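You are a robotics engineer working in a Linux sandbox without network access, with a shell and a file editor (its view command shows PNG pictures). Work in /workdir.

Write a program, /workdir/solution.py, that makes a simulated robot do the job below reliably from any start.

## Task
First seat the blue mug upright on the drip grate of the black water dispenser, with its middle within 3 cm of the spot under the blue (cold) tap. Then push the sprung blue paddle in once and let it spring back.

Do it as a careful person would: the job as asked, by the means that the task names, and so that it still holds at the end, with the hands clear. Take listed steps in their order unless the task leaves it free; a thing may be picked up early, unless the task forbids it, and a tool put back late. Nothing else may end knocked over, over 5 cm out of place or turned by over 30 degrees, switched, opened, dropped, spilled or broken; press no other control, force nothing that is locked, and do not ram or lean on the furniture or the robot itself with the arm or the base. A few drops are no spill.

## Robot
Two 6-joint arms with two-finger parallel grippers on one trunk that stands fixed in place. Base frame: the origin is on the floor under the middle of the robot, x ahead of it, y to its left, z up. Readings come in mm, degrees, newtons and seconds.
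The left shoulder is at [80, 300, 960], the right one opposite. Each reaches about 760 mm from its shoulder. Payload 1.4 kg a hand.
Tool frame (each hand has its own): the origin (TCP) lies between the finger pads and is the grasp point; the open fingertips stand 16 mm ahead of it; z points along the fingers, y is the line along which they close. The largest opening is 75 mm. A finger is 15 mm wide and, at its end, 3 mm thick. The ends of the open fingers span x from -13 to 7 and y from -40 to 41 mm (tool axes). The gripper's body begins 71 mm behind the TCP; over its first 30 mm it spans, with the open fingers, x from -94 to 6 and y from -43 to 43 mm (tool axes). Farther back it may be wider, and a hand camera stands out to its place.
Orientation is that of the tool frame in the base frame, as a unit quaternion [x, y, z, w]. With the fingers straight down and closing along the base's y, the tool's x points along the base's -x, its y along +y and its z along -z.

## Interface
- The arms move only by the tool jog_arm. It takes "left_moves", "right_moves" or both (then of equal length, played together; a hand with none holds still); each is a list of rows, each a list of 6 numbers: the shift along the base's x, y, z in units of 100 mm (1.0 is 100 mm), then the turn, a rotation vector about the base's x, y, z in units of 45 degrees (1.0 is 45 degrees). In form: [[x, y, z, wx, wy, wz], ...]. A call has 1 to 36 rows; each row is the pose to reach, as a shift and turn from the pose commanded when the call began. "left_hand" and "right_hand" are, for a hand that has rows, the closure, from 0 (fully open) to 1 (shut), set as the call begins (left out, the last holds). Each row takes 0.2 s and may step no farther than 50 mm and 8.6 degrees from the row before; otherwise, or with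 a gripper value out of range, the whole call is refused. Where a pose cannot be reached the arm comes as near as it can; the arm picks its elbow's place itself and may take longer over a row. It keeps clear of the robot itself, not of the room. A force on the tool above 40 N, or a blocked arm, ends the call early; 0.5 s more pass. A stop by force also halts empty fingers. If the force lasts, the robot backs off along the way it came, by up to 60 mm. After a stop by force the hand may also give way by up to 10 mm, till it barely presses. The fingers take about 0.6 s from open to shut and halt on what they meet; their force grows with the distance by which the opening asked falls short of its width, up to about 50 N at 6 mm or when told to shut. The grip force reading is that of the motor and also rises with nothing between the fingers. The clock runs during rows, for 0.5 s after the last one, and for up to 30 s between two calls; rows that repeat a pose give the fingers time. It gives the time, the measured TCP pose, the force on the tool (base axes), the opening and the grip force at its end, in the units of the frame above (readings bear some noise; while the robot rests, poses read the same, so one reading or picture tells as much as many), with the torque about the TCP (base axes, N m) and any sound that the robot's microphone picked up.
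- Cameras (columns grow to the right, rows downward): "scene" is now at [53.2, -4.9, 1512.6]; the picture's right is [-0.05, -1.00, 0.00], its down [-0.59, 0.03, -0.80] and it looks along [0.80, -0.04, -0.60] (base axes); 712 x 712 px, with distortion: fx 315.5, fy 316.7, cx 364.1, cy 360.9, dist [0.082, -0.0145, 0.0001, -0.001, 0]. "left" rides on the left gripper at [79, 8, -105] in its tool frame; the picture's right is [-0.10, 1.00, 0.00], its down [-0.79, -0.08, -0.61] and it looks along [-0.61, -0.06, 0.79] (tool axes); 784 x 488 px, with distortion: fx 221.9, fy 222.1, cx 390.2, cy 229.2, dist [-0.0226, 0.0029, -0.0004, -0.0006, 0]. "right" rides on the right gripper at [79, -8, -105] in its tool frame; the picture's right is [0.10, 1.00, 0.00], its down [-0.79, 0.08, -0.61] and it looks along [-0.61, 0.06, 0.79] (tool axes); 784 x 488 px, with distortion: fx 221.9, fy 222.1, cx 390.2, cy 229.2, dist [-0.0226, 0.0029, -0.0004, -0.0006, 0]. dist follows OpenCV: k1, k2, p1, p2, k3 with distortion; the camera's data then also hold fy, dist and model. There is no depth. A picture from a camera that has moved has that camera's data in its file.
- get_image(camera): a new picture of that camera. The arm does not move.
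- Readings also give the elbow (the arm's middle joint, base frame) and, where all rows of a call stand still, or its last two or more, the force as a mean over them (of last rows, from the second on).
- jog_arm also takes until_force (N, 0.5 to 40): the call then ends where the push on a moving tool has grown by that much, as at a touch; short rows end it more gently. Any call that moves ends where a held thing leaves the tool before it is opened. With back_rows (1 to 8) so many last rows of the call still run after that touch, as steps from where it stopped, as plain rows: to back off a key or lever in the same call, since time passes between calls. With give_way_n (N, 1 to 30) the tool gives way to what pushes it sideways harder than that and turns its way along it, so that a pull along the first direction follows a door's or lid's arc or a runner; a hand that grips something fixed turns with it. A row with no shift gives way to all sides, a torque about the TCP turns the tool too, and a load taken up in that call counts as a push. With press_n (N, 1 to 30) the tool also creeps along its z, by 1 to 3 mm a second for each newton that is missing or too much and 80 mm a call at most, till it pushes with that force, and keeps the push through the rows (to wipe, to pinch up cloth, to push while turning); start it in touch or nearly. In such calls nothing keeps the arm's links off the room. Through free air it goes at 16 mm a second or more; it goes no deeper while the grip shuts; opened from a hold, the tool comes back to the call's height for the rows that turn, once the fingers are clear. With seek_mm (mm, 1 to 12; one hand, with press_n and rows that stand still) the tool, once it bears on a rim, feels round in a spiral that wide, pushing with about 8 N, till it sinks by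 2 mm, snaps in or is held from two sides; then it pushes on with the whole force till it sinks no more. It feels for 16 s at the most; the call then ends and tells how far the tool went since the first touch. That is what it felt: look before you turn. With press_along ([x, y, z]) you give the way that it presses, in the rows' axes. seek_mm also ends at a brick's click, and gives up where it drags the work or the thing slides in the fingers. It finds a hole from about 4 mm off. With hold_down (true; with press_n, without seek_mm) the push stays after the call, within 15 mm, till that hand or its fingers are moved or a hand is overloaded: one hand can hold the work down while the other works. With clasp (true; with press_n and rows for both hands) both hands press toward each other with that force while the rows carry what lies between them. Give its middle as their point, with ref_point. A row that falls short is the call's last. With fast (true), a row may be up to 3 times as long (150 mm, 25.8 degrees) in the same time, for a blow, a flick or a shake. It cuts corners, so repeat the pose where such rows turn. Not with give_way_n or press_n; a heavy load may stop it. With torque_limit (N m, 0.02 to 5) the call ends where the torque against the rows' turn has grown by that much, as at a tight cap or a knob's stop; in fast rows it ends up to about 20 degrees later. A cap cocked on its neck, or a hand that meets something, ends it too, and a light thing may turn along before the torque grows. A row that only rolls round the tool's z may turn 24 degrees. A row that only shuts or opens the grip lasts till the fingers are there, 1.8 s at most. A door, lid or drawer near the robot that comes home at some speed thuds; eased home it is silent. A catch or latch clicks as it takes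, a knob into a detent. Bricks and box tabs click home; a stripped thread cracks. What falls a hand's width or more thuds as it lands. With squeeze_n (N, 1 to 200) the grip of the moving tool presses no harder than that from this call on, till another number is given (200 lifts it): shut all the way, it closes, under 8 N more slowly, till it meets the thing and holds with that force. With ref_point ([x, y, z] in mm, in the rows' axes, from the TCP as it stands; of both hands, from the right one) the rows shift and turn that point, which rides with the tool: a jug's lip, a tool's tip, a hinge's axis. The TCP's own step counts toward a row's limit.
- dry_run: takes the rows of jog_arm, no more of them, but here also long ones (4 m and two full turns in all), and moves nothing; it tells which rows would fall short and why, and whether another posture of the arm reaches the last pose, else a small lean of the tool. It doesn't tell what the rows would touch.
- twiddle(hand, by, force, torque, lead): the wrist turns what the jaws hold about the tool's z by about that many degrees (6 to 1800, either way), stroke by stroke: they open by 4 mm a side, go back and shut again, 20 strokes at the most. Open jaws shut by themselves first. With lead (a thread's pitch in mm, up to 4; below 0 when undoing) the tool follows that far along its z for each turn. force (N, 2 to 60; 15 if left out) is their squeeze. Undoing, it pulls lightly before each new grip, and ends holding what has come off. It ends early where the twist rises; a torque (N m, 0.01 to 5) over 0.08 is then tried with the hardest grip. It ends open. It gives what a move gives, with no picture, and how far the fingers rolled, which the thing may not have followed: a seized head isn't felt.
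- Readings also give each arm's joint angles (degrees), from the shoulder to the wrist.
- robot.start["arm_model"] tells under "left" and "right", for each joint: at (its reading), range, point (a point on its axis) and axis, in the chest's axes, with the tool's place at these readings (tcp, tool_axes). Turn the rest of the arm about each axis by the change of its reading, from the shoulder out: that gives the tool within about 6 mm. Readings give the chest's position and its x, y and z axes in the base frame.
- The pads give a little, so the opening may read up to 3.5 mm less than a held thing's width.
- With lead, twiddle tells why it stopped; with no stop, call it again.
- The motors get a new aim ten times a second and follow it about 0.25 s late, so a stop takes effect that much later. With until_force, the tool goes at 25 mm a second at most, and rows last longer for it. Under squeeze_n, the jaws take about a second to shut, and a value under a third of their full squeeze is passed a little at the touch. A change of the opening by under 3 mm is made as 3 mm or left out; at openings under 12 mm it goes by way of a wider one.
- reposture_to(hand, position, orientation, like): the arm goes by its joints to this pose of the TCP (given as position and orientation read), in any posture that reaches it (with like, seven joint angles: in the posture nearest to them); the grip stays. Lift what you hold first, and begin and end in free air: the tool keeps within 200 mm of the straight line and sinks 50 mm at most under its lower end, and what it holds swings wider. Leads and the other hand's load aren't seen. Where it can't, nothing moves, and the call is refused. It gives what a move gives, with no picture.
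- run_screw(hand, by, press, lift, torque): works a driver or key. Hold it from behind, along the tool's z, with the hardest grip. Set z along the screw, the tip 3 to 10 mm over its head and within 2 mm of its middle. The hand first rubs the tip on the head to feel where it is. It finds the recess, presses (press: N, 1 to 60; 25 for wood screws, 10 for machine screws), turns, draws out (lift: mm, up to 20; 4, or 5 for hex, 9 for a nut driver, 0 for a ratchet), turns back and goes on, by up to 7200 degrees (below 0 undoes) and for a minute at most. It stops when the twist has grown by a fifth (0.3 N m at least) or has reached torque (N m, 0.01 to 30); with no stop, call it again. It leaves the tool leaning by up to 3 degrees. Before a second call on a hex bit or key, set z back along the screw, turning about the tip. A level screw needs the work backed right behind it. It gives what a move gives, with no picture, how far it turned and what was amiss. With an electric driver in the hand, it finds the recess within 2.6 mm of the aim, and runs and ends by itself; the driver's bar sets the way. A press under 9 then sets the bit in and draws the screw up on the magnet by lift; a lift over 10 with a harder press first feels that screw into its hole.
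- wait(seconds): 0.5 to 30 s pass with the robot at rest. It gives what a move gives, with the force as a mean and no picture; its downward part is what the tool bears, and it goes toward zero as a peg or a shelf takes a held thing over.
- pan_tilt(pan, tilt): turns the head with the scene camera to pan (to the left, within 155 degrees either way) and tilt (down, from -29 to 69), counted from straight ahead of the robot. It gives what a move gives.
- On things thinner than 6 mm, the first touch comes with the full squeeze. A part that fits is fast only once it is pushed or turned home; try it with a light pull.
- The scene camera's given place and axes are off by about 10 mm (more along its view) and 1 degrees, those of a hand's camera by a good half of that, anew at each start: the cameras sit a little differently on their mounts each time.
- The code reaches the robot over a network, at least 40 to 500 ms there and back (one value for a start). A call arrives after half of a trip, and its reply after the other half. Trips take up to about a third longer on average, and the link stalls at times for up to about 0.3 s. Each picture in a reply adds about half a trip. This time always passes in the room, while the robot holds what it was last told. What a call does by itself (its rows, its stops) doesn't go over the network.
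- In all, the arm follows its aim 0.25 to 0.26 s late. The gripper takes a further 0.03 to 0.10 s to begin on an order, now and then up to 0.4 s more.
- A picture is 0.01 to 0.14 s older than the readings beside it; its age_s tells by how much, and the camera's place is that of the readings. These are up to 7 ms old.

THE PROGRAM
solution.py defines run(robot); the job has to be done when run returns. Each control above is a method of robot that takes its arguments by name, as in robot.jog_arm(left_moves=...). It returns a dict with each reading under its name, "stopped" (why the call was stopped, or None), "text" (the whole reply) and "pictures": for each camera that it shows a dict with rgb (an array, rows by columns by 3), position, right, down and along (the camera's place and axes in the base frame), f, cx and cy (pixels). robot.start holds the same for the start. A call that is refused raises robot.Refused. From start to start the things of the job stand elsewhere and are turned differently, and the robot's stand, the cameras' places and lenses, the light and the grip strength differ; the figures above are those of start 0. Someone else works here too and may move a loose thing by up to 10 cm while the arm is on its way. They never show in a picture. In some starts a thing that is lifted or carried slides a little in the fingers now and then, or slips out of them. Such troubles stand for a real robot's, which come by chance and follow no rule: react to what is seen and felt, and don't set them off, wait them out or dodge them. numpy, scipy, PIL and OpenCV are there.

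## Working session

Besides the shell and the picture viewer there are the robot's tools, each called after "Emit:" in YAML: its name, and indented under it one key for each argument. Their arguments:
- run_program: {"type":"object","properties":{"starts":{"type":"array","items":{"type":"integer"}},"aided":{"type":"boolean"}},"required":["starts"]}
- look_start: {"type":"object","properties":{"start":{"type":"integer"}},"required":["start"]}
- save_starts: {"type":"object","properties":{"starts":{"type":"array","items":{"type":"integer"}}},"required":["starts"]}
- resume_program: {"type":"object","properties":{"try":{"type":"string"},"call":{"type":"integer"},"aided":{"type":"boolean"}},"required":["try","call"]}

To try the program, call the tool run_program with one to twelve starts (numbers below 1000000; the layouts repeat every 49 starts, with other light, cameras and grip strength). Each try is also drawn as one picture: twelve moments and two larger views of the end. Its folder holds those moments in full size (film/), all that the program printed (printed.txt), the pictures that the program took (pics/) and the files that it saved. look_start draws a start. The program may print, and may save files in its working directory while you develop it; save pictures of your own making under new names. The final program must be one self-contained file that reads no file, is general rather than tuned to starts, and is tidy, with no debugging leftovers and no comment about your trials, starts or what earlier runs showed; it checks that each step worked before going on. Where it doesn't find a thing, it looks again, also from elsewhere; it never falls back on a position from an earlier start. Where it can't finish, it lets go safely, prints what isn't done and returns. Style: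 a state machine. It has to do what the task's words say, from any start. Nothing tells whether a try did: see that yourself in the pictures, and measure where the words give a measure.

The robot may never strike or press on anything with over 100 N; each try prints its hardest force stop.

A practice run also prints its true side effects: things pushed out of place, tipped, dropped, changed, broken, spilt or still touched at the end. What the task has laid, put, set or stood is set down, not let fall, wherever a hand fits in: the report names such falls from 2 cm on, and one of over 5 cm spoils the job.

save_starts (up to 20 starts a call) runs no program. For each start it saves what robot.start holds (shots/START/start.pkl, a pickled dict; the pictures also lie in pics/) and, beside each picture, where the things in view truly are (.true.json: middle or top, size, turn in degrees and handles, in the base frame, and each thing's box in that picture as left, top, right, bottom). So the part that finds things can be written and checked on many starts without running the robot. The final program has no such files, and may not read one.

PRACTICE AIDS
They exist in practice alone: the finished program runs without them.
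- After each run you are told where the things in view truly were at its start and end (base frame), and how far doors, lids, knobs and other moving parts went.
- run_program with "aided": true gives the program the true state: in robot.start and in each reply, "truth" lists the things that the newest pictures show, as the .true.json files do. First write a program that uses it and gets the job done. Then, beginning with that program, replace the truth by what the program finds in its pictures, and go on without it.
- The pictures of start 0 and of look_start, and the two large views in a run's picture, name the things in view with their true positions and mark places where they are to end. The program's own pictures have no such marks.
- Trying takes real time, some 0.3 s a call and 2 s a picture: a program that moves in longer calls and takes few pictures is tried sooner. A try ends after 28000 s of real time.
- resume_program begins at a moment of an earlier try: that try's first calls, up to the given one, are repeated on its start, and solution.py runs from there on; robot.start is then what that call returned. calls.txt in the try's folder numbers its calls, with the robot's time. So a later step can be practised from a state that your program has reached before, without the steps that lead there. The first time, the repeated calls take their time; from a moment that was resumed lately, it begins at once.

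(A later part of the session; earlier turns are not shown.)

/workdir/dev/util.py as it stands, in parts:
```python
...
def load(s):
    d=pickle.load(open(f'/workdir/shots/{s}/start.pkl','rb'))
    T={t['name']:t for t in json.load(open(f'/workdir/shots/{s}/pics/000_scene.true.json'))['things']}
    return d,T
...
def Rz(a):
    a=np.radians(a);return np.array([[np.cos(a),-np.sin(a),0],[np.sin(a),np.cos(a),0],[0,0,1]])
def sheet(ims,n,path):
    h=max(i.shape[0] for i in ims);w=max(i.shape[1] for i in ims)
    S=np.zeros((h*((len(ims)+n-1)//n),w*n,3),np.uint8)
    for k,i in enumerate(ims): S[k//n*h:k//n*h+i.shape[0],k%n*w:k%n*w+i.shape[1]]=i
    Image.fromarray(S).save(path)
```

View /workdir/pics/z.png

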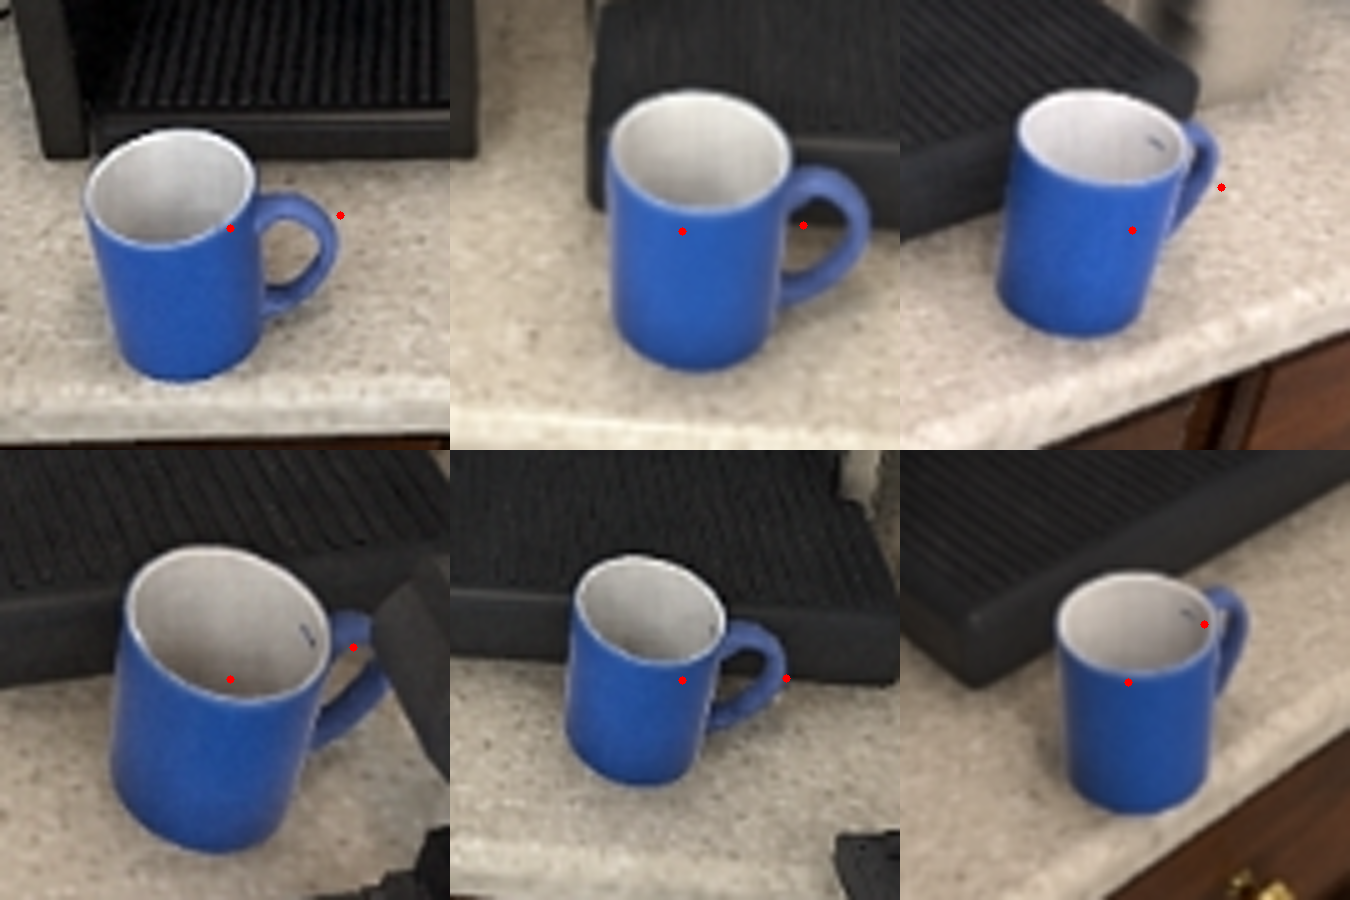

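View /workdir/pics/z2.png

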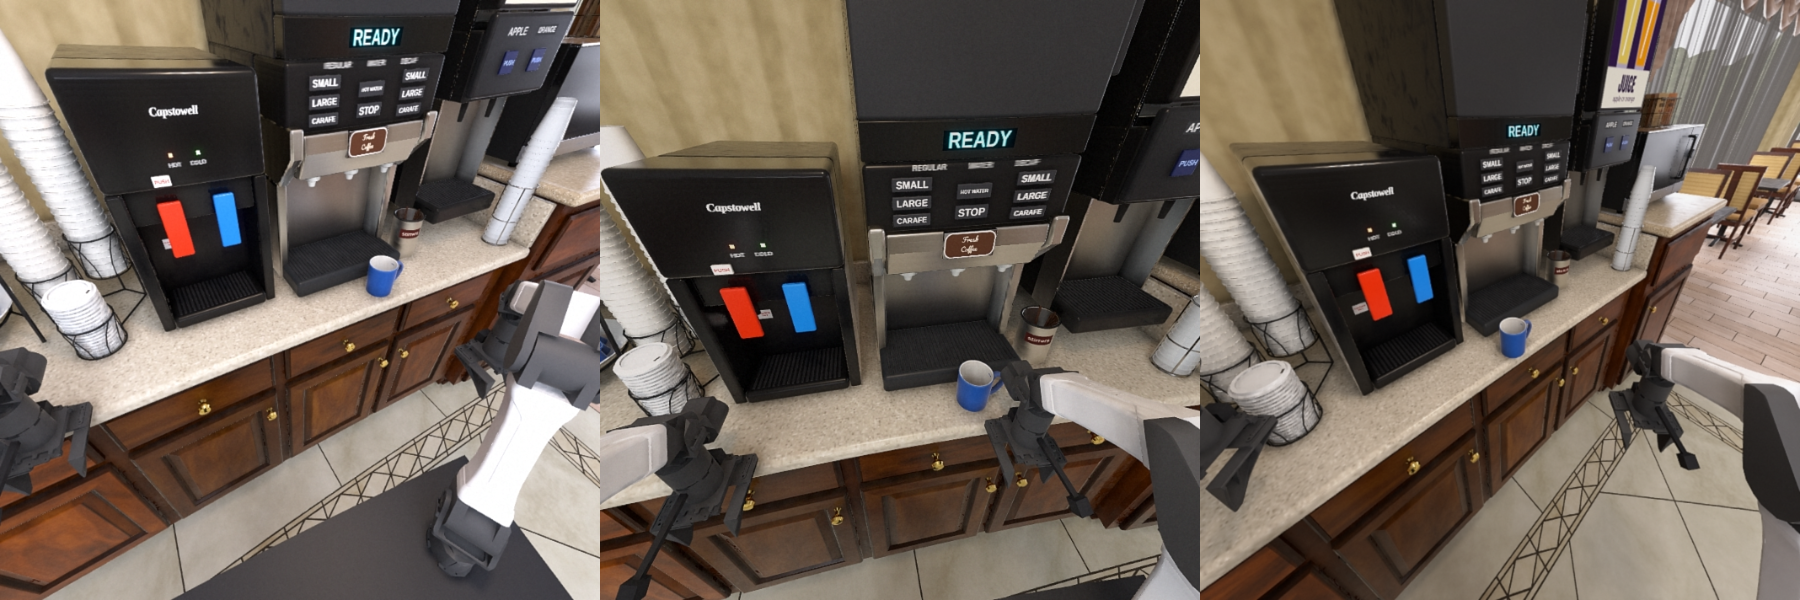

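Emit:
save_starts:
  starts: [20,21,22,23,24,25,26,27,28,29,30,31,32,33,34,35,36,37,38,39]

```text
shots/20: start.pkl, pics/000_scene.true.json, pics/000_right.true.json, pics/000_left.true.json
shots/21: start.pkl, pics/000_scene.true.json, pics/000_right.true.json, pics/000_left.true.json
shots/22: start.pkl, pics/000_scene.true.json, pics/000_right.true.json, pics/000_left.true.json
shots/23: start.pkl, pics/000_scene.true.json, pics/000_right.true.json, pics/000_left.true.json
shots/24: start.pkl, pics/000_scene.true.json, pics/000_right.true.json, pics/000_left.true.json
shots/25: start.pkl, pics/000_scene.true.json, pics/000_right.true.json, pics/000_left.true.json
shots/26: start.pkl, pics/000_scene.true.json, pics/000_right.true.json, pics/000_left.true.json
shots/27: start.pkl, pics/000_scene.true.json, pics/000_right.true.json, pics/000_left.true.json
shots/28: start.pkl, pics/000_scene.true.json, pics/000_right.true.json, pics/000_left.true.json
shots/29: start.pkl, pics/000_scene.true.json, pics/000_right.true.json, pics/000_left.true.json
shots/30: start.pkl, pics/000_scene.true.json, pics/000_right.true.json, pics/000_left.true.json
shots/31: start.pkl, pics/000_scene.true.json, pics/000_right.true.json, pics/000_left.true.json
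shots/32: start.pkl, pics/000_scene.true.json, pics/000_right.true.json, pics/000_left.true.json
shots/33: start.pkl, pics/000_scene.true.json, pics/000_right.true.json, pics/000_left.true.json
shots/34: start.pkl, pics/000_scene.true.json, pics/000_right.true.json, pics/000_left.true.json
shots/35: start.pkl, pics/000_scene.true.json, pics/000_right.true.json, pics/000_left.true.json
shots/36: start.pkl, pics/000_scene.true.json, pics/000_right.true.json, pics/000_left.true.json
shots/37: start.pkl, pics/000_scene.true.json, pics/000_right.true.json, pics/000_left.true.json
shots/38: start.pkl, pics/000_scene.true.json, pics/000_right.true.json, pics/000_left.true.json
shots/39: start.pkl, pics/000_scene.true.json, pics/000_right.true.json, pics/000_left.true.json
```

Emit:
save_starts:
  starts: [40,41,42,43,44,45,46,47,48]

```text
shots/40: start.pkl, pics/000_scene.true.json, pics/000_right.true.json, pics/000_left.true.json
shots/41: start.pkl, pics/000_scene.true.json, pics/000_right.true.json, pics/000_left.true.json
shots/42: start.pkl, pics/000_scene.true.json, pics/000_right.true.json, pics/000_left.true.json
shots/43: start.pkl, pics/000_scene.true.json, pics/000_right.true.json, pics/000_left.true.json
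shots/44: start.pkl, pics/000_scene.true.json, pics/000_right.true.json, pics/000_left.true.json
shots/45: start.pkl, pics/000_scene.true.json, pics/000_right.true.json, pics/000_left.true.json
shots/46: start.pkl, pics/000_scene.true.json, pics/000_right.true.json, pics/000_left.true.json
shots/47: start.pkl, pics/000_scene.true.json, pics/000_right.true.json, pics/000_left.true.json
shots/48: start.pkl, pics/000_scene.true.json, pics/000_right.true.json, pics/000_left.true.json
```

```bash
cd /workdir/dev; cat > tab.py <<'E'
from util import *
for s in range(49):
    d,T=load(s);c=d['pictures']['scene']
    m=T.get('mug');g=T.get('cold water drip grate')
    if m is None or g is None: print(s,list(T));continue
    R=Rz(g['yaw']+90).T;M=np.array(m['centre']);G=np.array(g['top'])
    f=lambda P:[int(np.hypot(P[0]-60,P[1]-y)) for y in(300,-300)]
    print(s,'mug',M[:2].astype(int),int(m['yaw']-g['yaw']),'G',G.astype(int),int(g['yaw']+90),'rel',np.round(R@(M-G))[:2].astype(int),'rM',f(M),'rG',f(G),np.round(d['left_position']).astype(int) if abs(d['left_position'][0]-398)+abs(d['left_position'][2]-885)>15 else '',np.round(d['right_position']).astype(int) if abs(d['right_position'][0]-398)+abs(d['right_position'][2]-885)>15 else '')
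E
python3 tab.py
```

```text
0 mug [600  87] 0 G [766  -4 961] -2 rel [-169   85] rM [580, 664] rG [768, 765]  
1 mug [ 618 -105] 0 G [765  50 959] 1 rel [-150 -152] rM [689, 591] rG [748, 787]  
2 mug [660 -58] 0 G [817 156 957] -4 rel [-142 -224] rM [698, 646] rG [770, 883]  
3 mug [595  60] 0 G [731  14 969] 1 rel [-135   48] rM [586, 644] rG [729, 740]  
4 mug [581 -44] 0 G [ 682 -123  956] 2 rel [-98  82] rM [624, 580] rG [752, 646]  
5 mug [492  36] 0 G [667   1 956] 5 rel [-171   50] rM [506, 547] rG [676, 677] [306 298 885] 
6 mug [630 -44] 0 G [781  42 962] 2 rel [-154  -81] rM [665, 624] rG [765, 798]  
7 mug [ 613 -510] 0 G [722 -89 970] 6 rel [-152 -407] rM [980, 591] rG [767, 694]  [ 249 -601  882]
8 mug [ 476 -254] 0 G [601 136 965] 2 rel [-139 -385] rM [692, 418] rG [565, 694] [306 301 885] [ 306 -299  884]
9 mug [607  -8] 0 G [779  78 956] 4 rel [-178  -74] rM [627, 620] rG [752, 812]  
10 mug [ 581 -163] 0 G [730 -39 974] 6 rel [-161 -108] rM [697, 538] rG [750, 719] [307 299 885] 
11 mug [ 538 -132] 0 G [692 189 956] 2 rel [-165 -315] rM [644, 506] rG [641, 799]  
12 mug [ 567 -163] 0 G [717 208 966] -3 rel [-130 -378] rM [686, 525] rG [663, 830]  
13 mug [ 504 -119] 0 G [686 -21 956] -5 rel [-173 -113] rM [610, 479] rG [703, 685]  [ 302 -300  884]
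14 mug [561 140] 0 G [685  -8 975] -1 rel [-127  146] rM [525, 666] rG [696, 689] [307 303 885] [ 307 -302  884]
15 mug [530 156] 0 G [713  95 961] 4 rel [-178   74] rM [491, 654] rG [684, 763]  
16 mug [523 -77] 0 G [641 -22 959] 0 rel [-118  -55] rM [597, 513] rG [664, 644] [302 300 890] [ 307 -301  884]
17 mug [515  20] 0 G [667   2 959] 6 rel [-149   34] rM [534, 556] rG [676, 677] [303 302 891] 
18 mug [ 548 -212] 0 G [696 -71 965] -1 rel [-146 -144] rM [707, 495] rG [736, 675]  
19 mug [664 -13] 0 G [661 260 974] 42 rel [-180 -205] rM [680, 668] rG [602, 821] [ 239  462 1034] 
20 mug [ 610 -201] 0 G [792 141 974] 0 rel [-182 -342] rM [743, 558] rG [749, 854]  
21 mug [ 566 -132] 0 G [738 -41 963] 4 rel [-178  -79] rM [665, 533] rG [758, 725]  
22 mug [613  54] 0 G [716  53 962] 0 rel [-103    1] rM [605, 656] rG [700, 744]  
23 mug [521  -8] 0 G [625 -78 965] 2 rel [-101   74] rM [554, 545] rG [679, 607] [306 300 885] [ 306 -300  884]
24 mug [ 577 -238] 0 G [ 674 -152  973] 1 rel [-98 -84] rM [746, 520] rG [762, 631] [305 302 886] [ 307 -300  884]
25 mug [687 -97] 0 G [818 231 969] 5 rel [-159 -315] rM [742, 659] rG [761, 925]  
26 mug [617  91] 0 G [735 -35 959] -3 rel [-124  120] rM [594, 680] rG [753, 725]  
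27 mug [ 574 -223] 0 G [720  -7 970] -5 rel [-127 -228] rM [733, 519] rG [727, 722]  [ 306 -298  884]
28 mug [ 606 -160] 0 G [733 -52 960] -1 rel [-125 -110] rM [713, 563] rG [759, 717]  
29 mug [546 -72] 0 G [ 730 -100  961] 3 rel [-182   38] rM [612, 536] rG [780, 699]  
30 mug [ 606 -107] 0 G [734 -50 969] 3 rel [-131  -50] rM [681, 579] rG [759, 718]  
31 mug [ 536 -216] 0 G [685 -57 974] -5 rel [-135 -171] rM [702, 483] rG [719, 670]  [ 306 -300  884]
32 mug [ 603 -169] 0 G [770   6 974] -3 rel [-158 -184] rM [717, 558] rG [768, 773]  
33 mug [ 572 -153] 0 G [717  71 955] 7 rel [-171 -205] rM [683, 532] rG [695, 754]  
34 mug [574 -73] 0 G [ 697 -115  960] -4 rel [-126   33] rM [635, 561] rG [760, 663]  
35 mug [624 -43] 0 G [721 -76 960] -6 rel [-100   23] rM [660, 619] rG [760, 697]  
36 mug [558   9] 0 G [732  26 974] -3 rel [-173  -26] rM [576, 586] rG [725, 746]  
37 mug [593 -56] 0 G [ 711 -112  967] -6 rel [-123   43] rM [640, 586] rG [770, 677]  [ 305 -301  884]
38 mug [565 128] 0 G [726 -68 958] -6 rel [-181  178] rM [533, 661] rG [760, 705]  
39 mug [ 472 -211] 0 G [675 -40 959] -6 rel [-184 -191] rM [656, 421] rG [702, 667]  [ 307 -298  884]
40 mug [507  22] 0 G [659 -21 965] 0 rel [-152   43] rM [526, 550] rG [679, 660] [307 300 885] [ 306 -300  884]
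41 mug [645  76] 0 G [787 -49 966] 7 rel [-126  141] rM [626, 695] rG [806, 769]  
42 mug [629 119] 0 G [738  38 970] -3 rel [-113   75] rM [597, 706] rG [726, 757]  
43 mug [ 595 -231] 0 G [758  -6 972] -6 rel [-139 -241] rM [753, 539] rG [762, 757]  
44 mug [ 540 -129] 0 G [725 -27 957] 0 rel [-185 -102] rM [643, 509] rG [741, 718]  
45 mug [576 -57] 0 G [734 -46 974] -2 rel [-158  -17] rM [627, 570] rG [757, 720]  
46 mug [580  45] 0 G [717 -79 970] -5 rel [-147  112] rM [579, 624] rG [758, 693]  [ 306 -300  884]
47 mug [506 -56] 0 G [646  24 959] 2 rel [-143  -75] rM [570, 508] rG [647, 669] [306 301 885] [ 308 -299  885]
48 mug [600  22] 0 G [731  12 973] -5 rel [-131   -1] rM [607, 628] rG [730, 739]  [ 306 -300  884]
```

```bash
cd /workdir; cat > dev/base.py <<'E'
import numpy as np, pickle
from scipy.spatial.transform import Rotation as Rot
def ori(yaw,pitch,roll=0):
    y,p=np.radians([yaw,pitch])
    z=np.array([np.cos(y)*np.cos(p),np.sin(y)*np.cos(p),-np.sin(p)])
    Y=np.array([-np.sin(y),np.cos(y),0])
    return np.c_[np.cross(Y,z),Y,z]@Rot.from_euler('z',roll,degrees=True).as_matrix()
class B:
    def __init__(s,robot): s.r=robot;s.o=robot.start;s.n=0;s.log=[]
    def pose(s,h): return np.array(s.o[h+'_position']),Rot.from_quat(s.o[h+'_orientation']).as_matrix()
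    def go(s,h,p,R,step=30,**k):
        p0,R0=s.pose(h);d=np.array(p)-p0;w=Rot.from_matrix(R@R0.T).as_rotvec(degrees=True)
        n=int(min(36,max(1,np.ceil(np.linalg.norm(d)/step),np.ceil(np.linalg.norm(w)/7))))
        rows=[list(np.r_[d/100,w/45]*(i+1)/n) for i in range(n)]
        if 'hand' in k: k[h+'_hand']=k.pop('hand')
        s.o=s.r.jog_arm(**{h+'_moves':rows},**k)
        p1,R1=s.pose(h)
        print(h,'t',s.o['t'],np.round(p),'err',np.round(p1-p,1),np.round(Rot.from_matrix(R1@R.T).as_rotvec(degrees=True),1),'F',s.o[h+'_wrist_force'],'w',s.o[h+'_gripper_width'],s.o['stopped'],list(s.o['pictures']))
    def pic(s,c):
        o=s.r.get_image(camera=c);s.log.append((c,o,s.o));pickle.dump(s.log,open('log.pkl','wb'));return o
E
cat dev/base.py > solution.py; cat >> solution.py <<'E'
def run(robot):
    b=B(robot)
    T={t['name']:t for t in robot.start['truth']} if isinstance(robot.start['truth'],list) else print(robot.start['truth'].keys())
    b.go('left',[320,250,1080],ori(0,60));print(b.o['text']);print(b.o.keys())
    b.go('right',[320,-250,1080],ori(0,60))
    b.go('left',[380,60,1100],ori(-90,35))
    b.go('right',[450,-60,1100],ori(0,0))
    b.go('right',[450,-60,1100],ori(0,0))
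    o=b.pic('left');print(o.keys(),o['text']);b.pic('scene');b.pic('right')
    b.go('right',[450,-60,1100],ori(0,0),hand=1)
    b.pic('left');b.pic('scene');b.pic('right')
    b.go('right',[450,-60,1100],ori(0,0,90),hand=0)
    b.pic('left');b.pic('scene')
    b.go('right',[400,-300,1100],ori(0,30),hand=0)
    b.pic('right')
    for p,y in(([430,100,1060],-20),([480,40,1040],-10),([500,60,1000],-90),([500,180,1040],-50),([400,0,1020],-20),([470,0,1150],-10)):
        b.go('left',p,ori(y,35));b.go('left',p,ori(y,35));b.pic('left')
    b.pic('scene')
E
```

```text
(no output)
```

Emit:
run_program:
  starts: [16]
  aided: true

```text
start 16: the program ran to its end; ended at 39 s after 36 calls; force stops 0; side effects: none; picture: runs/005_start16/film.png
truly, at the start (base frame, mm): mug middle [523.0, -77.0, 966.0], turned -90.0 degrees; cold water drip grate top [641.0, -22.0, 959.0], turned -90.0 degrees; cold water paddle middle [587.0, -22.0, 1182.0], turned to -0.0 degrees (shut 0.0, open 9.0); cup lid middle [625.0, 312.0, 930.0], turned 97.0 degrees; cup lid middle [625.0, 312.0, 938.0], turned 22.0 degrees; cup lid middle [625.0, 312.0, 947.0], turned 134.0 degrees; cup lid middle [625.0, 312.0, 956.0], turned 80.0 degrees; cup lid middle [625.0, 312.0, 965.0], turned 166.0 degrees; cup lid middle [625.0, 312.0, 974.0], turned -160.0 degrees; cup lid middle [625.0, 312.0, 983.0], turned -60.0 degrees; cup lid middle [625.0, 312.0, 992.0], turned -159.0 degrees; cup lid middle [625.0, 312.0, 1001.0], turned -134.0 degrees; cup lid middle [625.0, 312.0, 1010.0], turned 127.0 degrees; cup lid middle [625.0, 312.0, 1019.0], turned -130.0 degrees; cup lid middle [625.0, 312.0, 1027.0], turned 99.0 degrees; cup lid middle [625.0, 312.0, 1036.0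], turned 170.0 degrees
truly, at the end (base frame, mm): mug middle [523.0, -77.0, 966.0], turned -90.0 degrees; cold water drip grate top [641.0, -22.0, 959.0], turned -90.0 degrees; cold water paddle middle [587.0, -22.0, 1182.0], turned to -0.0 degrees (shut 0.0, open 9.0); hot water paddle middle [587.0, 82.0, 1182.0], turned to -0.0 degrees (shut 0.0, open 9.0); hot water safety key middle [583.0, 82.0, 1281.0], slid to -0.0 (shut 0.0, open 3.0); carafe regular key middle [583.0, -250.0, 1351.0], slid to -0.0 (shut 0.0, open 3.0); coffee stop key middle [583.0, -360.0, 1359.0], slid to -0.0 (shut 0.0, open 3.0); large regular key middle [583.0, -250.0, 1380.0], slid to -0.0 (shut 0.0, open 3.0); hot water key middle [583.0, -360.0, 1394.0], slid to -0.0 (shut 0.0, open 3.0); carafe decaf key middle [582.0, -470.0, 1351.0], slid to -0.0 (shut 0.0, open 3.0); cup lid middle [625.0, 312.0, 1072.0], turned -26.0 degrees; small regular key middle [583.0, -250.0, 1409.0], slid to -0.0 (shut 0.0, open 3.0); cup lid middle [625.0, 312.0, 1063.0], turned -173.0 degrees; cup lid middle [625.0, 312.0, 1054.0], turned -169.0 degrees; cup lid middle [625.0, 312.0, 1045.0], turned 57.0 degrees; cup lid middle [625.0, 312.0, 1036.0], turned 170.0 degrees
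truly, parts that move: cold water paddle turns from 0 (shut) to 9 (open) degrees: -0 at the start, -0 to -0 on the way, -0 at the end; hot water paddle turns from 0 (shut) to 9 (open) degrees: -0 at the start, -0 to -0 on the way, -0 at the end; hot water safety key slides from 0 (shut) to 3 (open) mm: -0 at the start, -0 to -0 on the way, -0 at the end; carafe regular key slides from 0 (shut) to 3 (open) mm: -0 at the start, -0 to -0 on the way, -0 at the end; large regular key slides from 0 (shut) to 3 (open) mm: -0 at the start, -0 to -0 on the way, -0 at the end; small regular key slides from 0 (shut) to 3 (open) mm: -0 at the start, -0 to -0 on the way, -0 at the end; coffee stop key slides from 0 (shut) to 3 (open) mm: -0 at the start, -0 to -0 on the way, -0 at the end; hot water key slides from 0 (shut) to 3 (open) mm: -0 at the start, -0 to -0 on the way, -0 at the end
0.0, 1.0]]
head pan, tilt: [-1.3, 46.2]
dict_keys(['stopped', 'text', 't', 'left_position', 'left_orientation', 'left_wrist_force', 'left_moment', 'left_gripper_width', 'left_finger_force', 'left_joint angles', 'left_elbow', 'right_position', 'right_orientation', 'right_wrist_force', 'right_moment', 'right_gripper_width', 'right_finger_force', 'right_joint angles', 'right_elbow', "left joints allow a turn about the tool's z of", 'chest position', 'chest axes', 'head pan, tilt', 'truth', 'pictures'])
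right t 4.1 [ 320 -250 1080] err [ 1.1  0.6 -4.2] [ 0.1  0.8 -0.1] F [-3.1, -2.6, -4.7] w 75.0 None []
left t 7.5 [ 380   60 1100] err [-1.1  3.2  1.2] [ 0.  -0.1  0.7] F [-7.6, 1.3, -5.3] w 75.0 None []
right t 10.0 [ 450  -60 1100] err [ 0.1 -2.  10.1] [ 0.6 -0.8 -0.2] F [-0.5, -2.6, 2.5] w 75.0 None []
right t 10.8 [ 450  -60 1100] err [-0.6  0.  -0.7] [-0.3 -0.2  0.2] F [0.0, 1.7, 2.5] w 75.0 None []
dict_keys(['stopped', 'text', 'taken', 'truth', 'pictures']) taken
right t 12.6 [ 450  -60 1100] err [-0.8  0.1 -3. ] [-0.2  0.2  0. ] F [-1.2, -1.8, -0.7] w 0.0 None []
right t 16.4 [ 450  -60 1100] err [-0.9  1.2  2.7] [-0.3 -0.2  0.1] F [0.0, -0.4, 3.2] w 75.0 None []
right t 20.1 [ 400 -300 1100] err [ 0.1  0.8 -6.1] [ 0.4 -0.1 -0.3] F [0.2, 2.0, -0.2] w 75.0 None []
left t 22.9 [ 430  100 1060] err [ 0.5 -1.   4.3] [-0.7 -0.8 -0.7] F [0.9, 0.5, 3.3] w 75.0 None []
left t 23.9 [ 430  100 1060] err [-0.1  0.1 -1.1] [ 0.3 -0.1  0. ] F [-0.4, -0.4, 0.3] w 75.0 None []
left t 25.5 [ 480   40 1040] err [-0.3  0.9 -1.8] [-0.2  0.4 -0.2] F [-4.0, 5.2, -3.7] w 75.0 None []
left t 26.3 [ 480   40 1040] err [ 0.4 -0.7  0.9] [-0.   0.   0.1] F [-2.1, 1.8, -1.0] w 75.0 None []
left t 29.5 [ 500   60 1000] err [-3.  -1.9  0. ] [ 0.3 -0.4  0.6] F [-10.5, 0.4, -3.3] w 75.0 None []
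left t 30.4 [ 500   60 1000] err [0.9 0.1 0.4] [ 0.1 -0.  -0.4] F [-6.3, 0.0, -2.2] w 75.0 None []
left t 32.3 [ 500  180 1040] err [ 2.  -1.1 -4.4] [-0.5  0.4 -0.8] F [3.6, -0.6, -0.1] w 75.0 None []
left t 33.2 [ 500  180 1040] err [ 1.6  1.2 -0.2] [-0.1 -0.   0.2] F [4.1, 0.2, 1.9] w 75.0 None []
left t 35.3 [ 400    0 1020] err [-2.2  0.8  3. ] [ 0.3 -0.5  0.1] F [-2.5, 3.6, -2.2] w 75.0 None []
left t 36.2 [ 400    0 1020] err [-1.1  0.6  0.8] [0.4 0.  0.2] F [-2.0, 2.4, -1.0] w 75.0 None []
left t 37.9 [ 470    0 1150] err [-1.7 -2.   2.6] [-0.9 -0.1 -0.3] F [1.5, -1.0, 2.5] w 75.0 None []
left t 38.9 [ 470    0 1150] err [ 0.2 -0.3 -0.6] [-0.1  0.   0.1] F [5.2, -5.2, 5.5] w 75.0 None []
```

```bash
cd /workdir/runs/005_start16; ls . pics; cd /workdir/dev; python3 -c "
from util import *
L=pickle.load(open('../runs/005_start16/log.pkl','rb'))
P=[o['pictures'][c] for c,o,r in L]
print([c for c,o,r in L])
g=lambda i:(255*(P[i]['rgb']/255)**.6).astype(np.uint8)
sheet([g(i) for i in (0,2,3,5,6,8)],2,'../pics/z.png')
sheet([g(i) for i in range(9,15)],2,'../pics/z2.png')
sheet([cv2.resize(g(i)[150:450,220:520],None,fx=2.3,fy=2.3,interpolation=cv2.INTER_CUBIC) for i in (1,4,7)],3,'../pics/z3.png')
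"
```

```text
.:
calls.txt
film
film.png
log.pkl
pics
printed.txt
solution.py

pics:
000_left.json
000_left.png
000_right.json
000_right.png
000_scene.json
000_scene.png
007_left.json
007_left.png
008_scene.json
008_scene.png
009_right.json
009_right.png
011_left.json
011_left.png
012_scene.json
012_scene.png
013_right.json
013_right.png
015_left.json
015_left.png
016_scene.json
016_scene.png
018_right.json
018_right.png
022_left.json
022_left.png
025_left.json
025_left.png
029_left.json
029_left.png
032_left.json
032_left.png
036_left.json
036_left.png
039_left.json
039_left.png
040_scene.json
040_scene.png
['left', 'scene', 'right', 'left', 'scene', 'right', 'left', 'scene', 'right', 'left', 'left', 'left', 'left', 'left', 'left', 'scene']
```

View /workdir/pics/z.png

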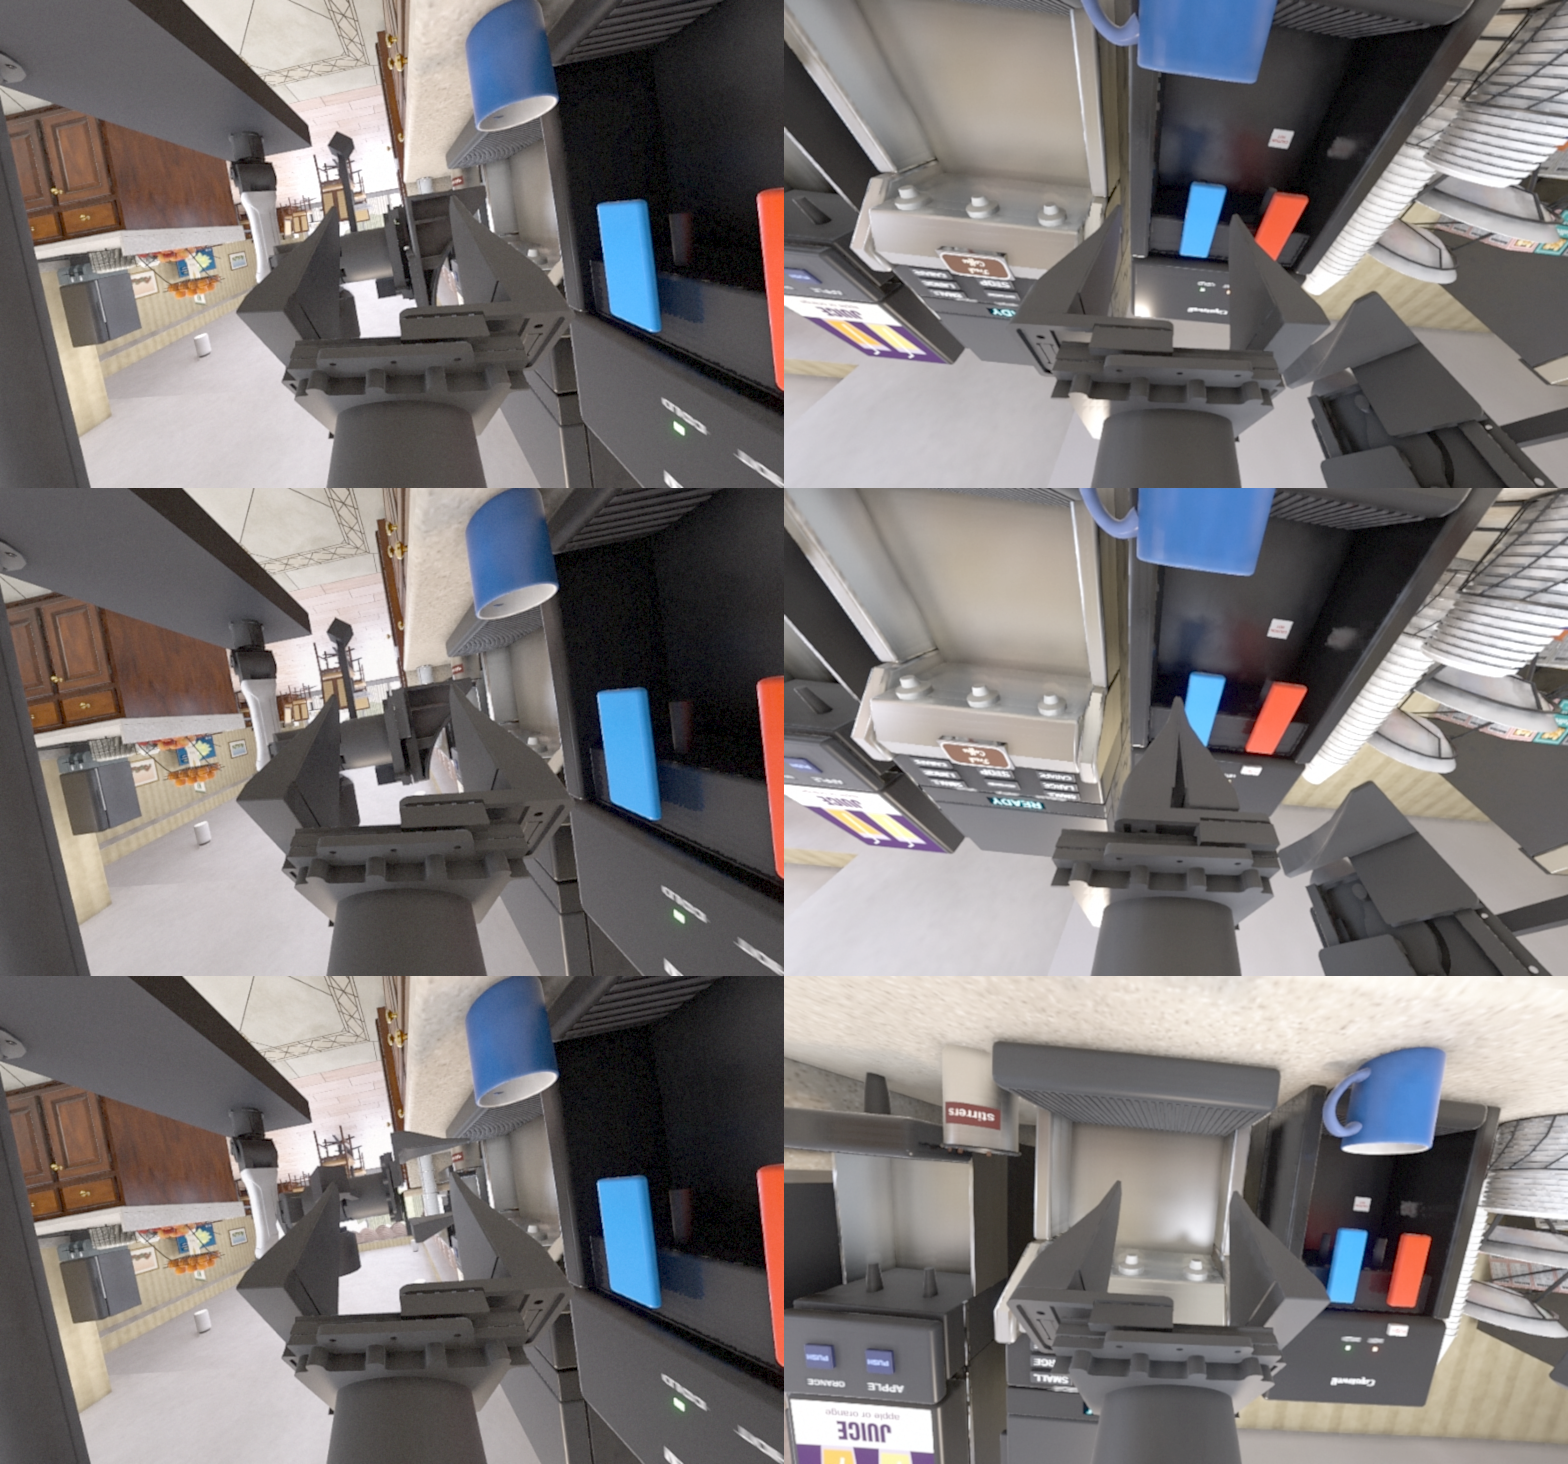

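View /workdir/pics/z2.png

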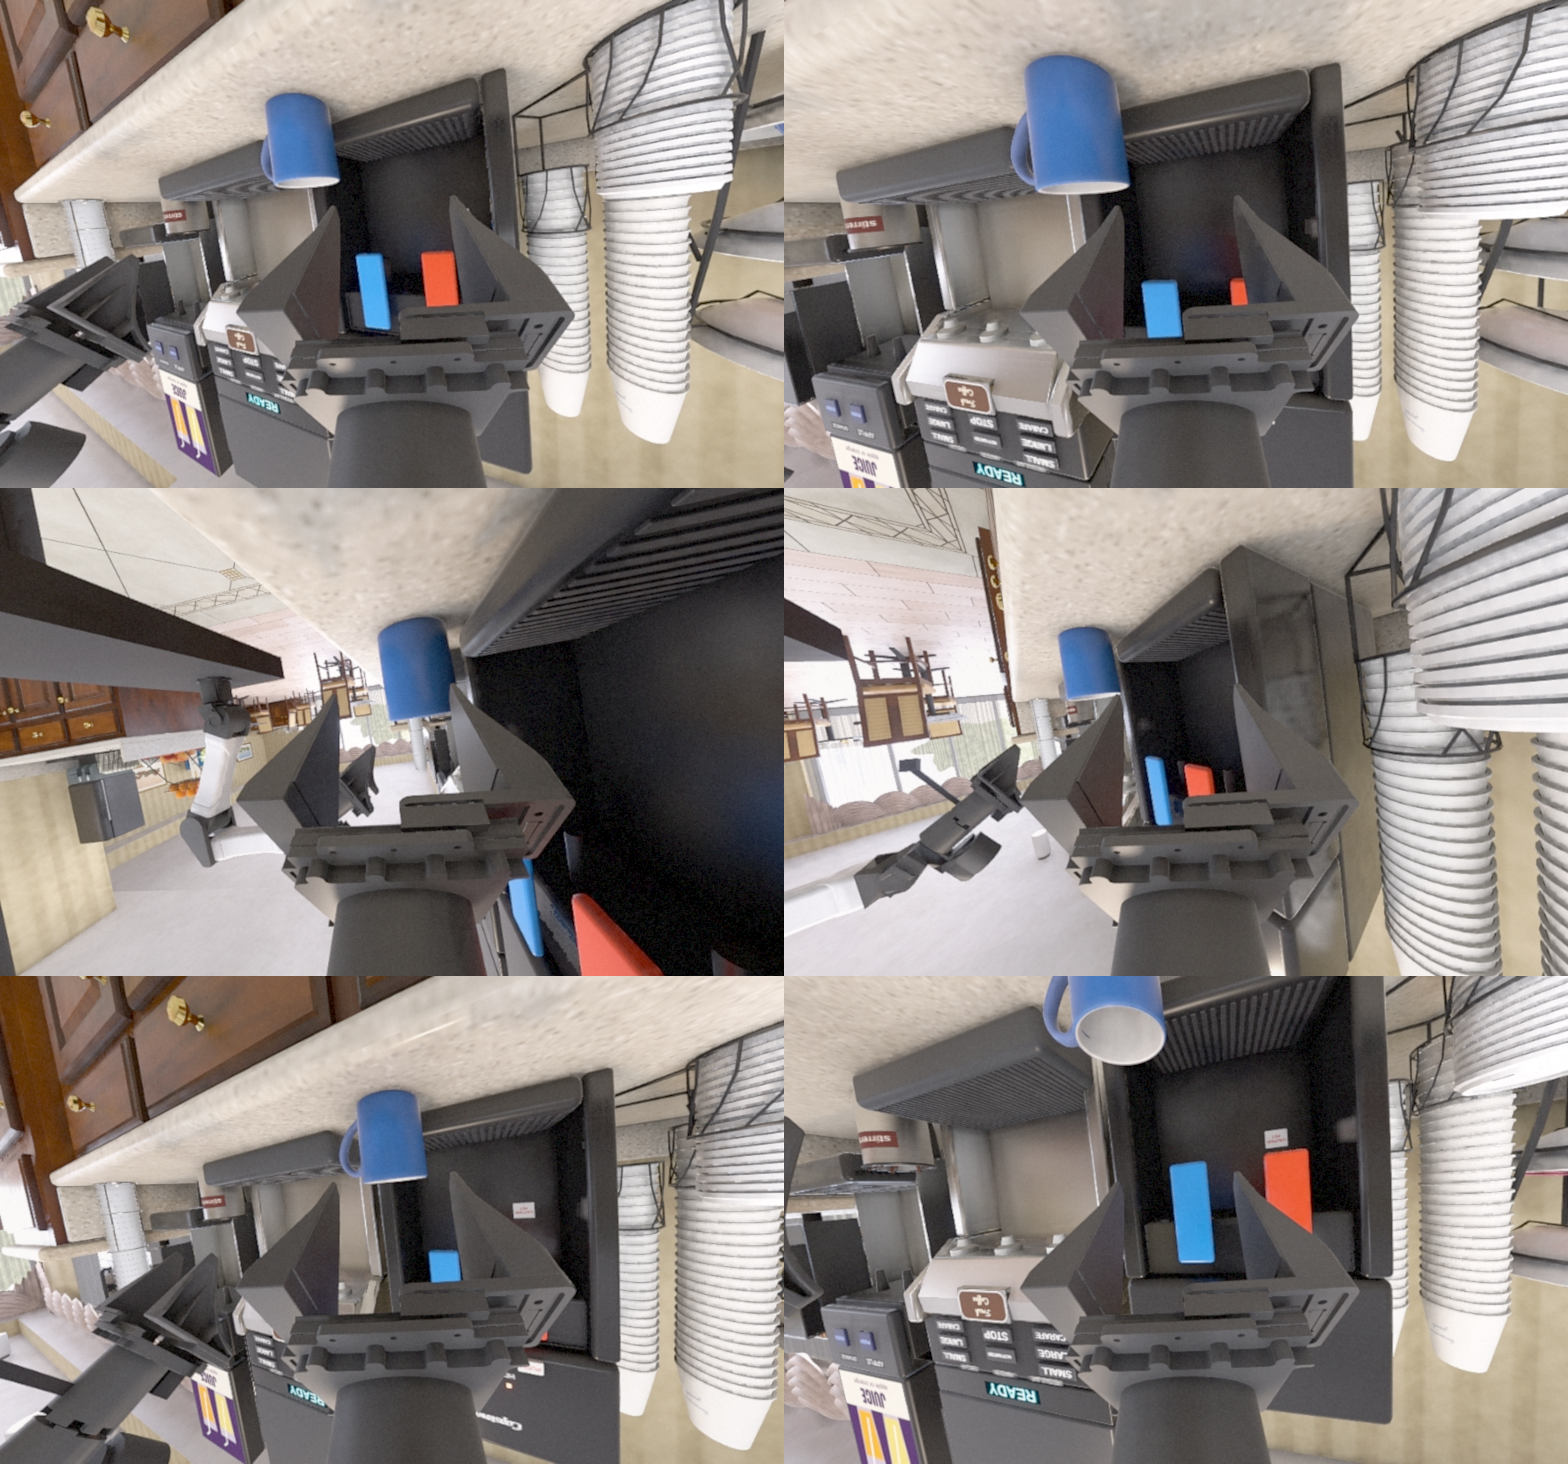

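View /workdir/pics/z3.png

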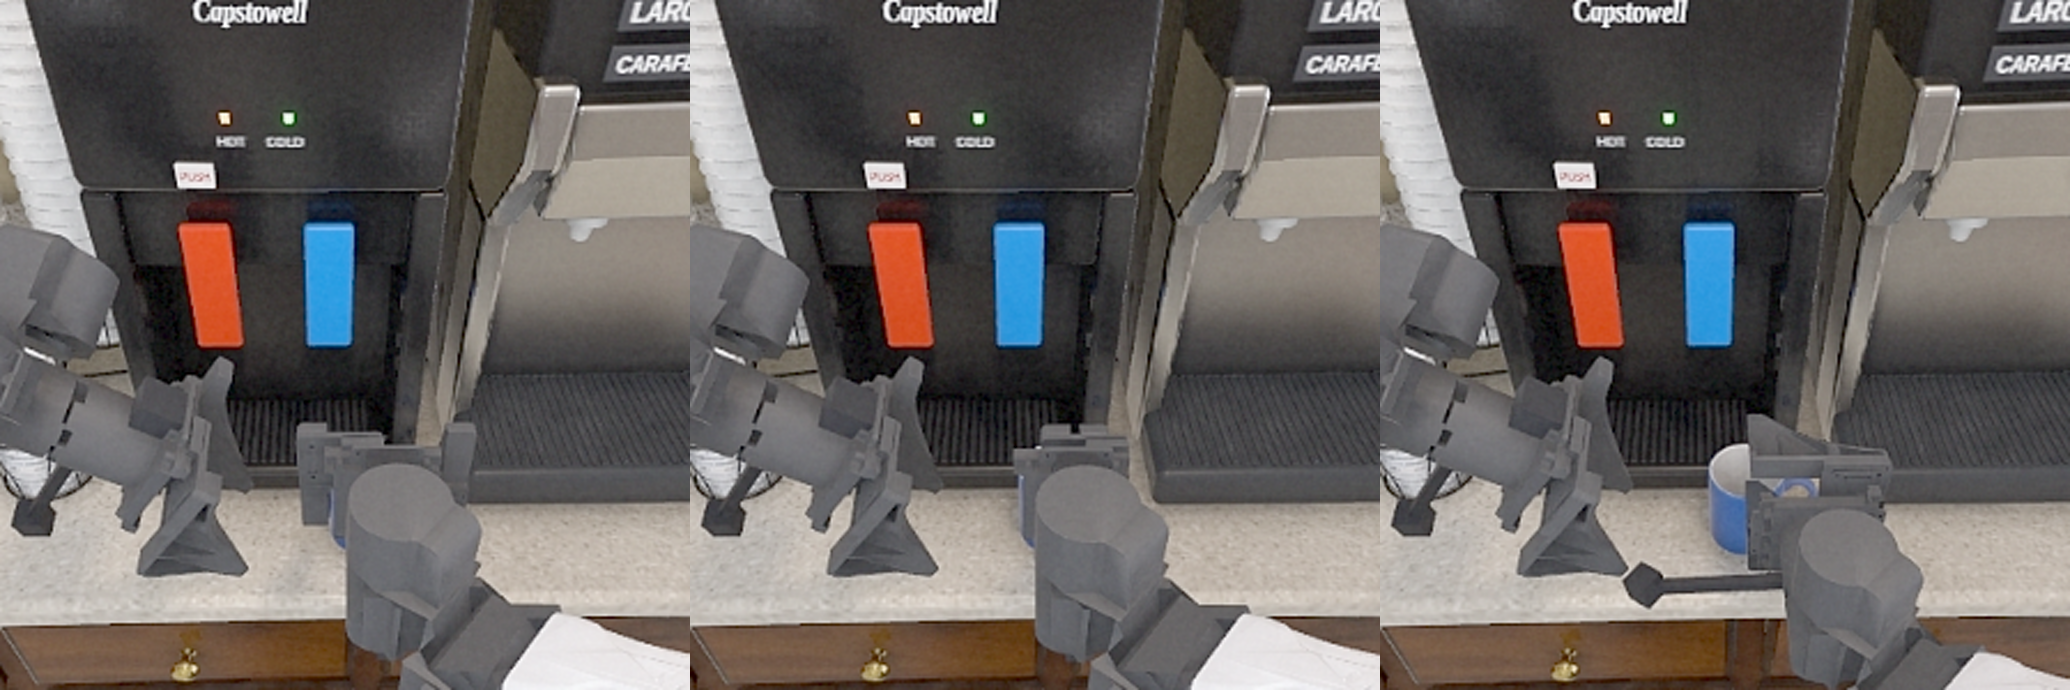

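```bash
cd /workdir; cat >> dev/base.py <<'E'
    def tr(s,n='mug'):
        return [t for t in s.o['truth'] if t['name']==n][0]
    def mug(s,tag=''):
        m=s.tr();p,R=s.pose('right');print('  MUG',tag,m['centre'],m['yaw'],'tilt',m['tilt'],m['foot_top_z'],'bar in tool',np.round(R.T@(np.array(m['handles'][0])-p),1),'grip',s.o['right_finger_force'])
    def hold(s,h,n=3,**k):
        if 'hand' in k: k[h+'_hand']=k.pop('hand')
        s.o=s.r.jog_arm(**{h+'_moves':[[0]*6]*n},**k);print(' hold',s.o[h+'_gripper_width'],s.o[h+'_wrist_force'],s.o['stopped'])
E
sed -i "s/,list(s.o\['pictures'\]))/,file=LOG,flush=True)/; s/^def ori/LOG=open('moves.txt','w')\ndef ori/" dev/base.py
cat dev/base.py > solution.py; cat >> solution.py <<'E'
def run(robot):
    b=B(robot);m=b.tr();H=np.array(m['handles'][0]);G=np.array(b.tr('cold water drip grate')['top'])
    b.go('left',[310,250,1050],ori(0,60));b.go('right',[310,-250,1050],ori(0,60))
    b.go('left',[440,130,1020],ori(-55,35));b.pic('left')
    for y,d in((0,70),(0,40),(80,70),(45,70),(45,40)):
        R=ori(y,30);b.go('right',H-d*R[:,2],R);b.go('right',H-d*R[:,2],R);b.pic('right')
    b.hold('right',hand=.55);b.pic('right')
    b.go('right',H-4*R[:,2],R,step=10);b.go('right',H-4*R[:,2],R);b.pic('right');b.mug('in')
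    b.hold('right',5,hand=1);b.pic('right');b.mug('shut')
    b.go('right',H+[0,0,25],R,step=10);b.pic('right');b.mug('up')
    P=G+[-230,-90,40];R=ori(-30,30)
    b.go('right',P,R,step=10);b.pic('right');b.pic('left');b.mug('turned')
    b.hold('right',20);b.mug('later')
    b.go('right',P-[0,0,25],R,step=5);b.mug('down')
    b.hold('right',hand=.55);b.mug('open')
    b.go('right',b.pose('right')[0]-60*R[:,2],R,step=10);b.pic('right');b.pic('scene');b.mug('back')
    m=b.tr();H=np.array(m['handles'][0]);R=ori(m['yaw']+180,18)
    b.go('right',H-50*R[:,2],R);b.go('right',H-50*R[:,2],R);b.pic('right')
    b.go('right',H+0*R[:,2],R,step=10);b.go('right',H+0*R[:,2],R);b.pic('right');b.pic('left');b.mug('in')
    b.hold('right',5,hand=1);b.mug('shut')
    b.go('right',H+[0,0,40],R,step=10);b.pic('right');b.pic('left');b.mug('up')
    b.hold('right',30);b.mug('later')
    b.go('right',H+[0,0,2],R,step=5);b.mug('down')
    b.hold('right',hand=.55);b.mug('open')
    b.go('right',b.pose('right')[0]-60*R[:,2],R,step=10)
E
```

```text
(no output)
```

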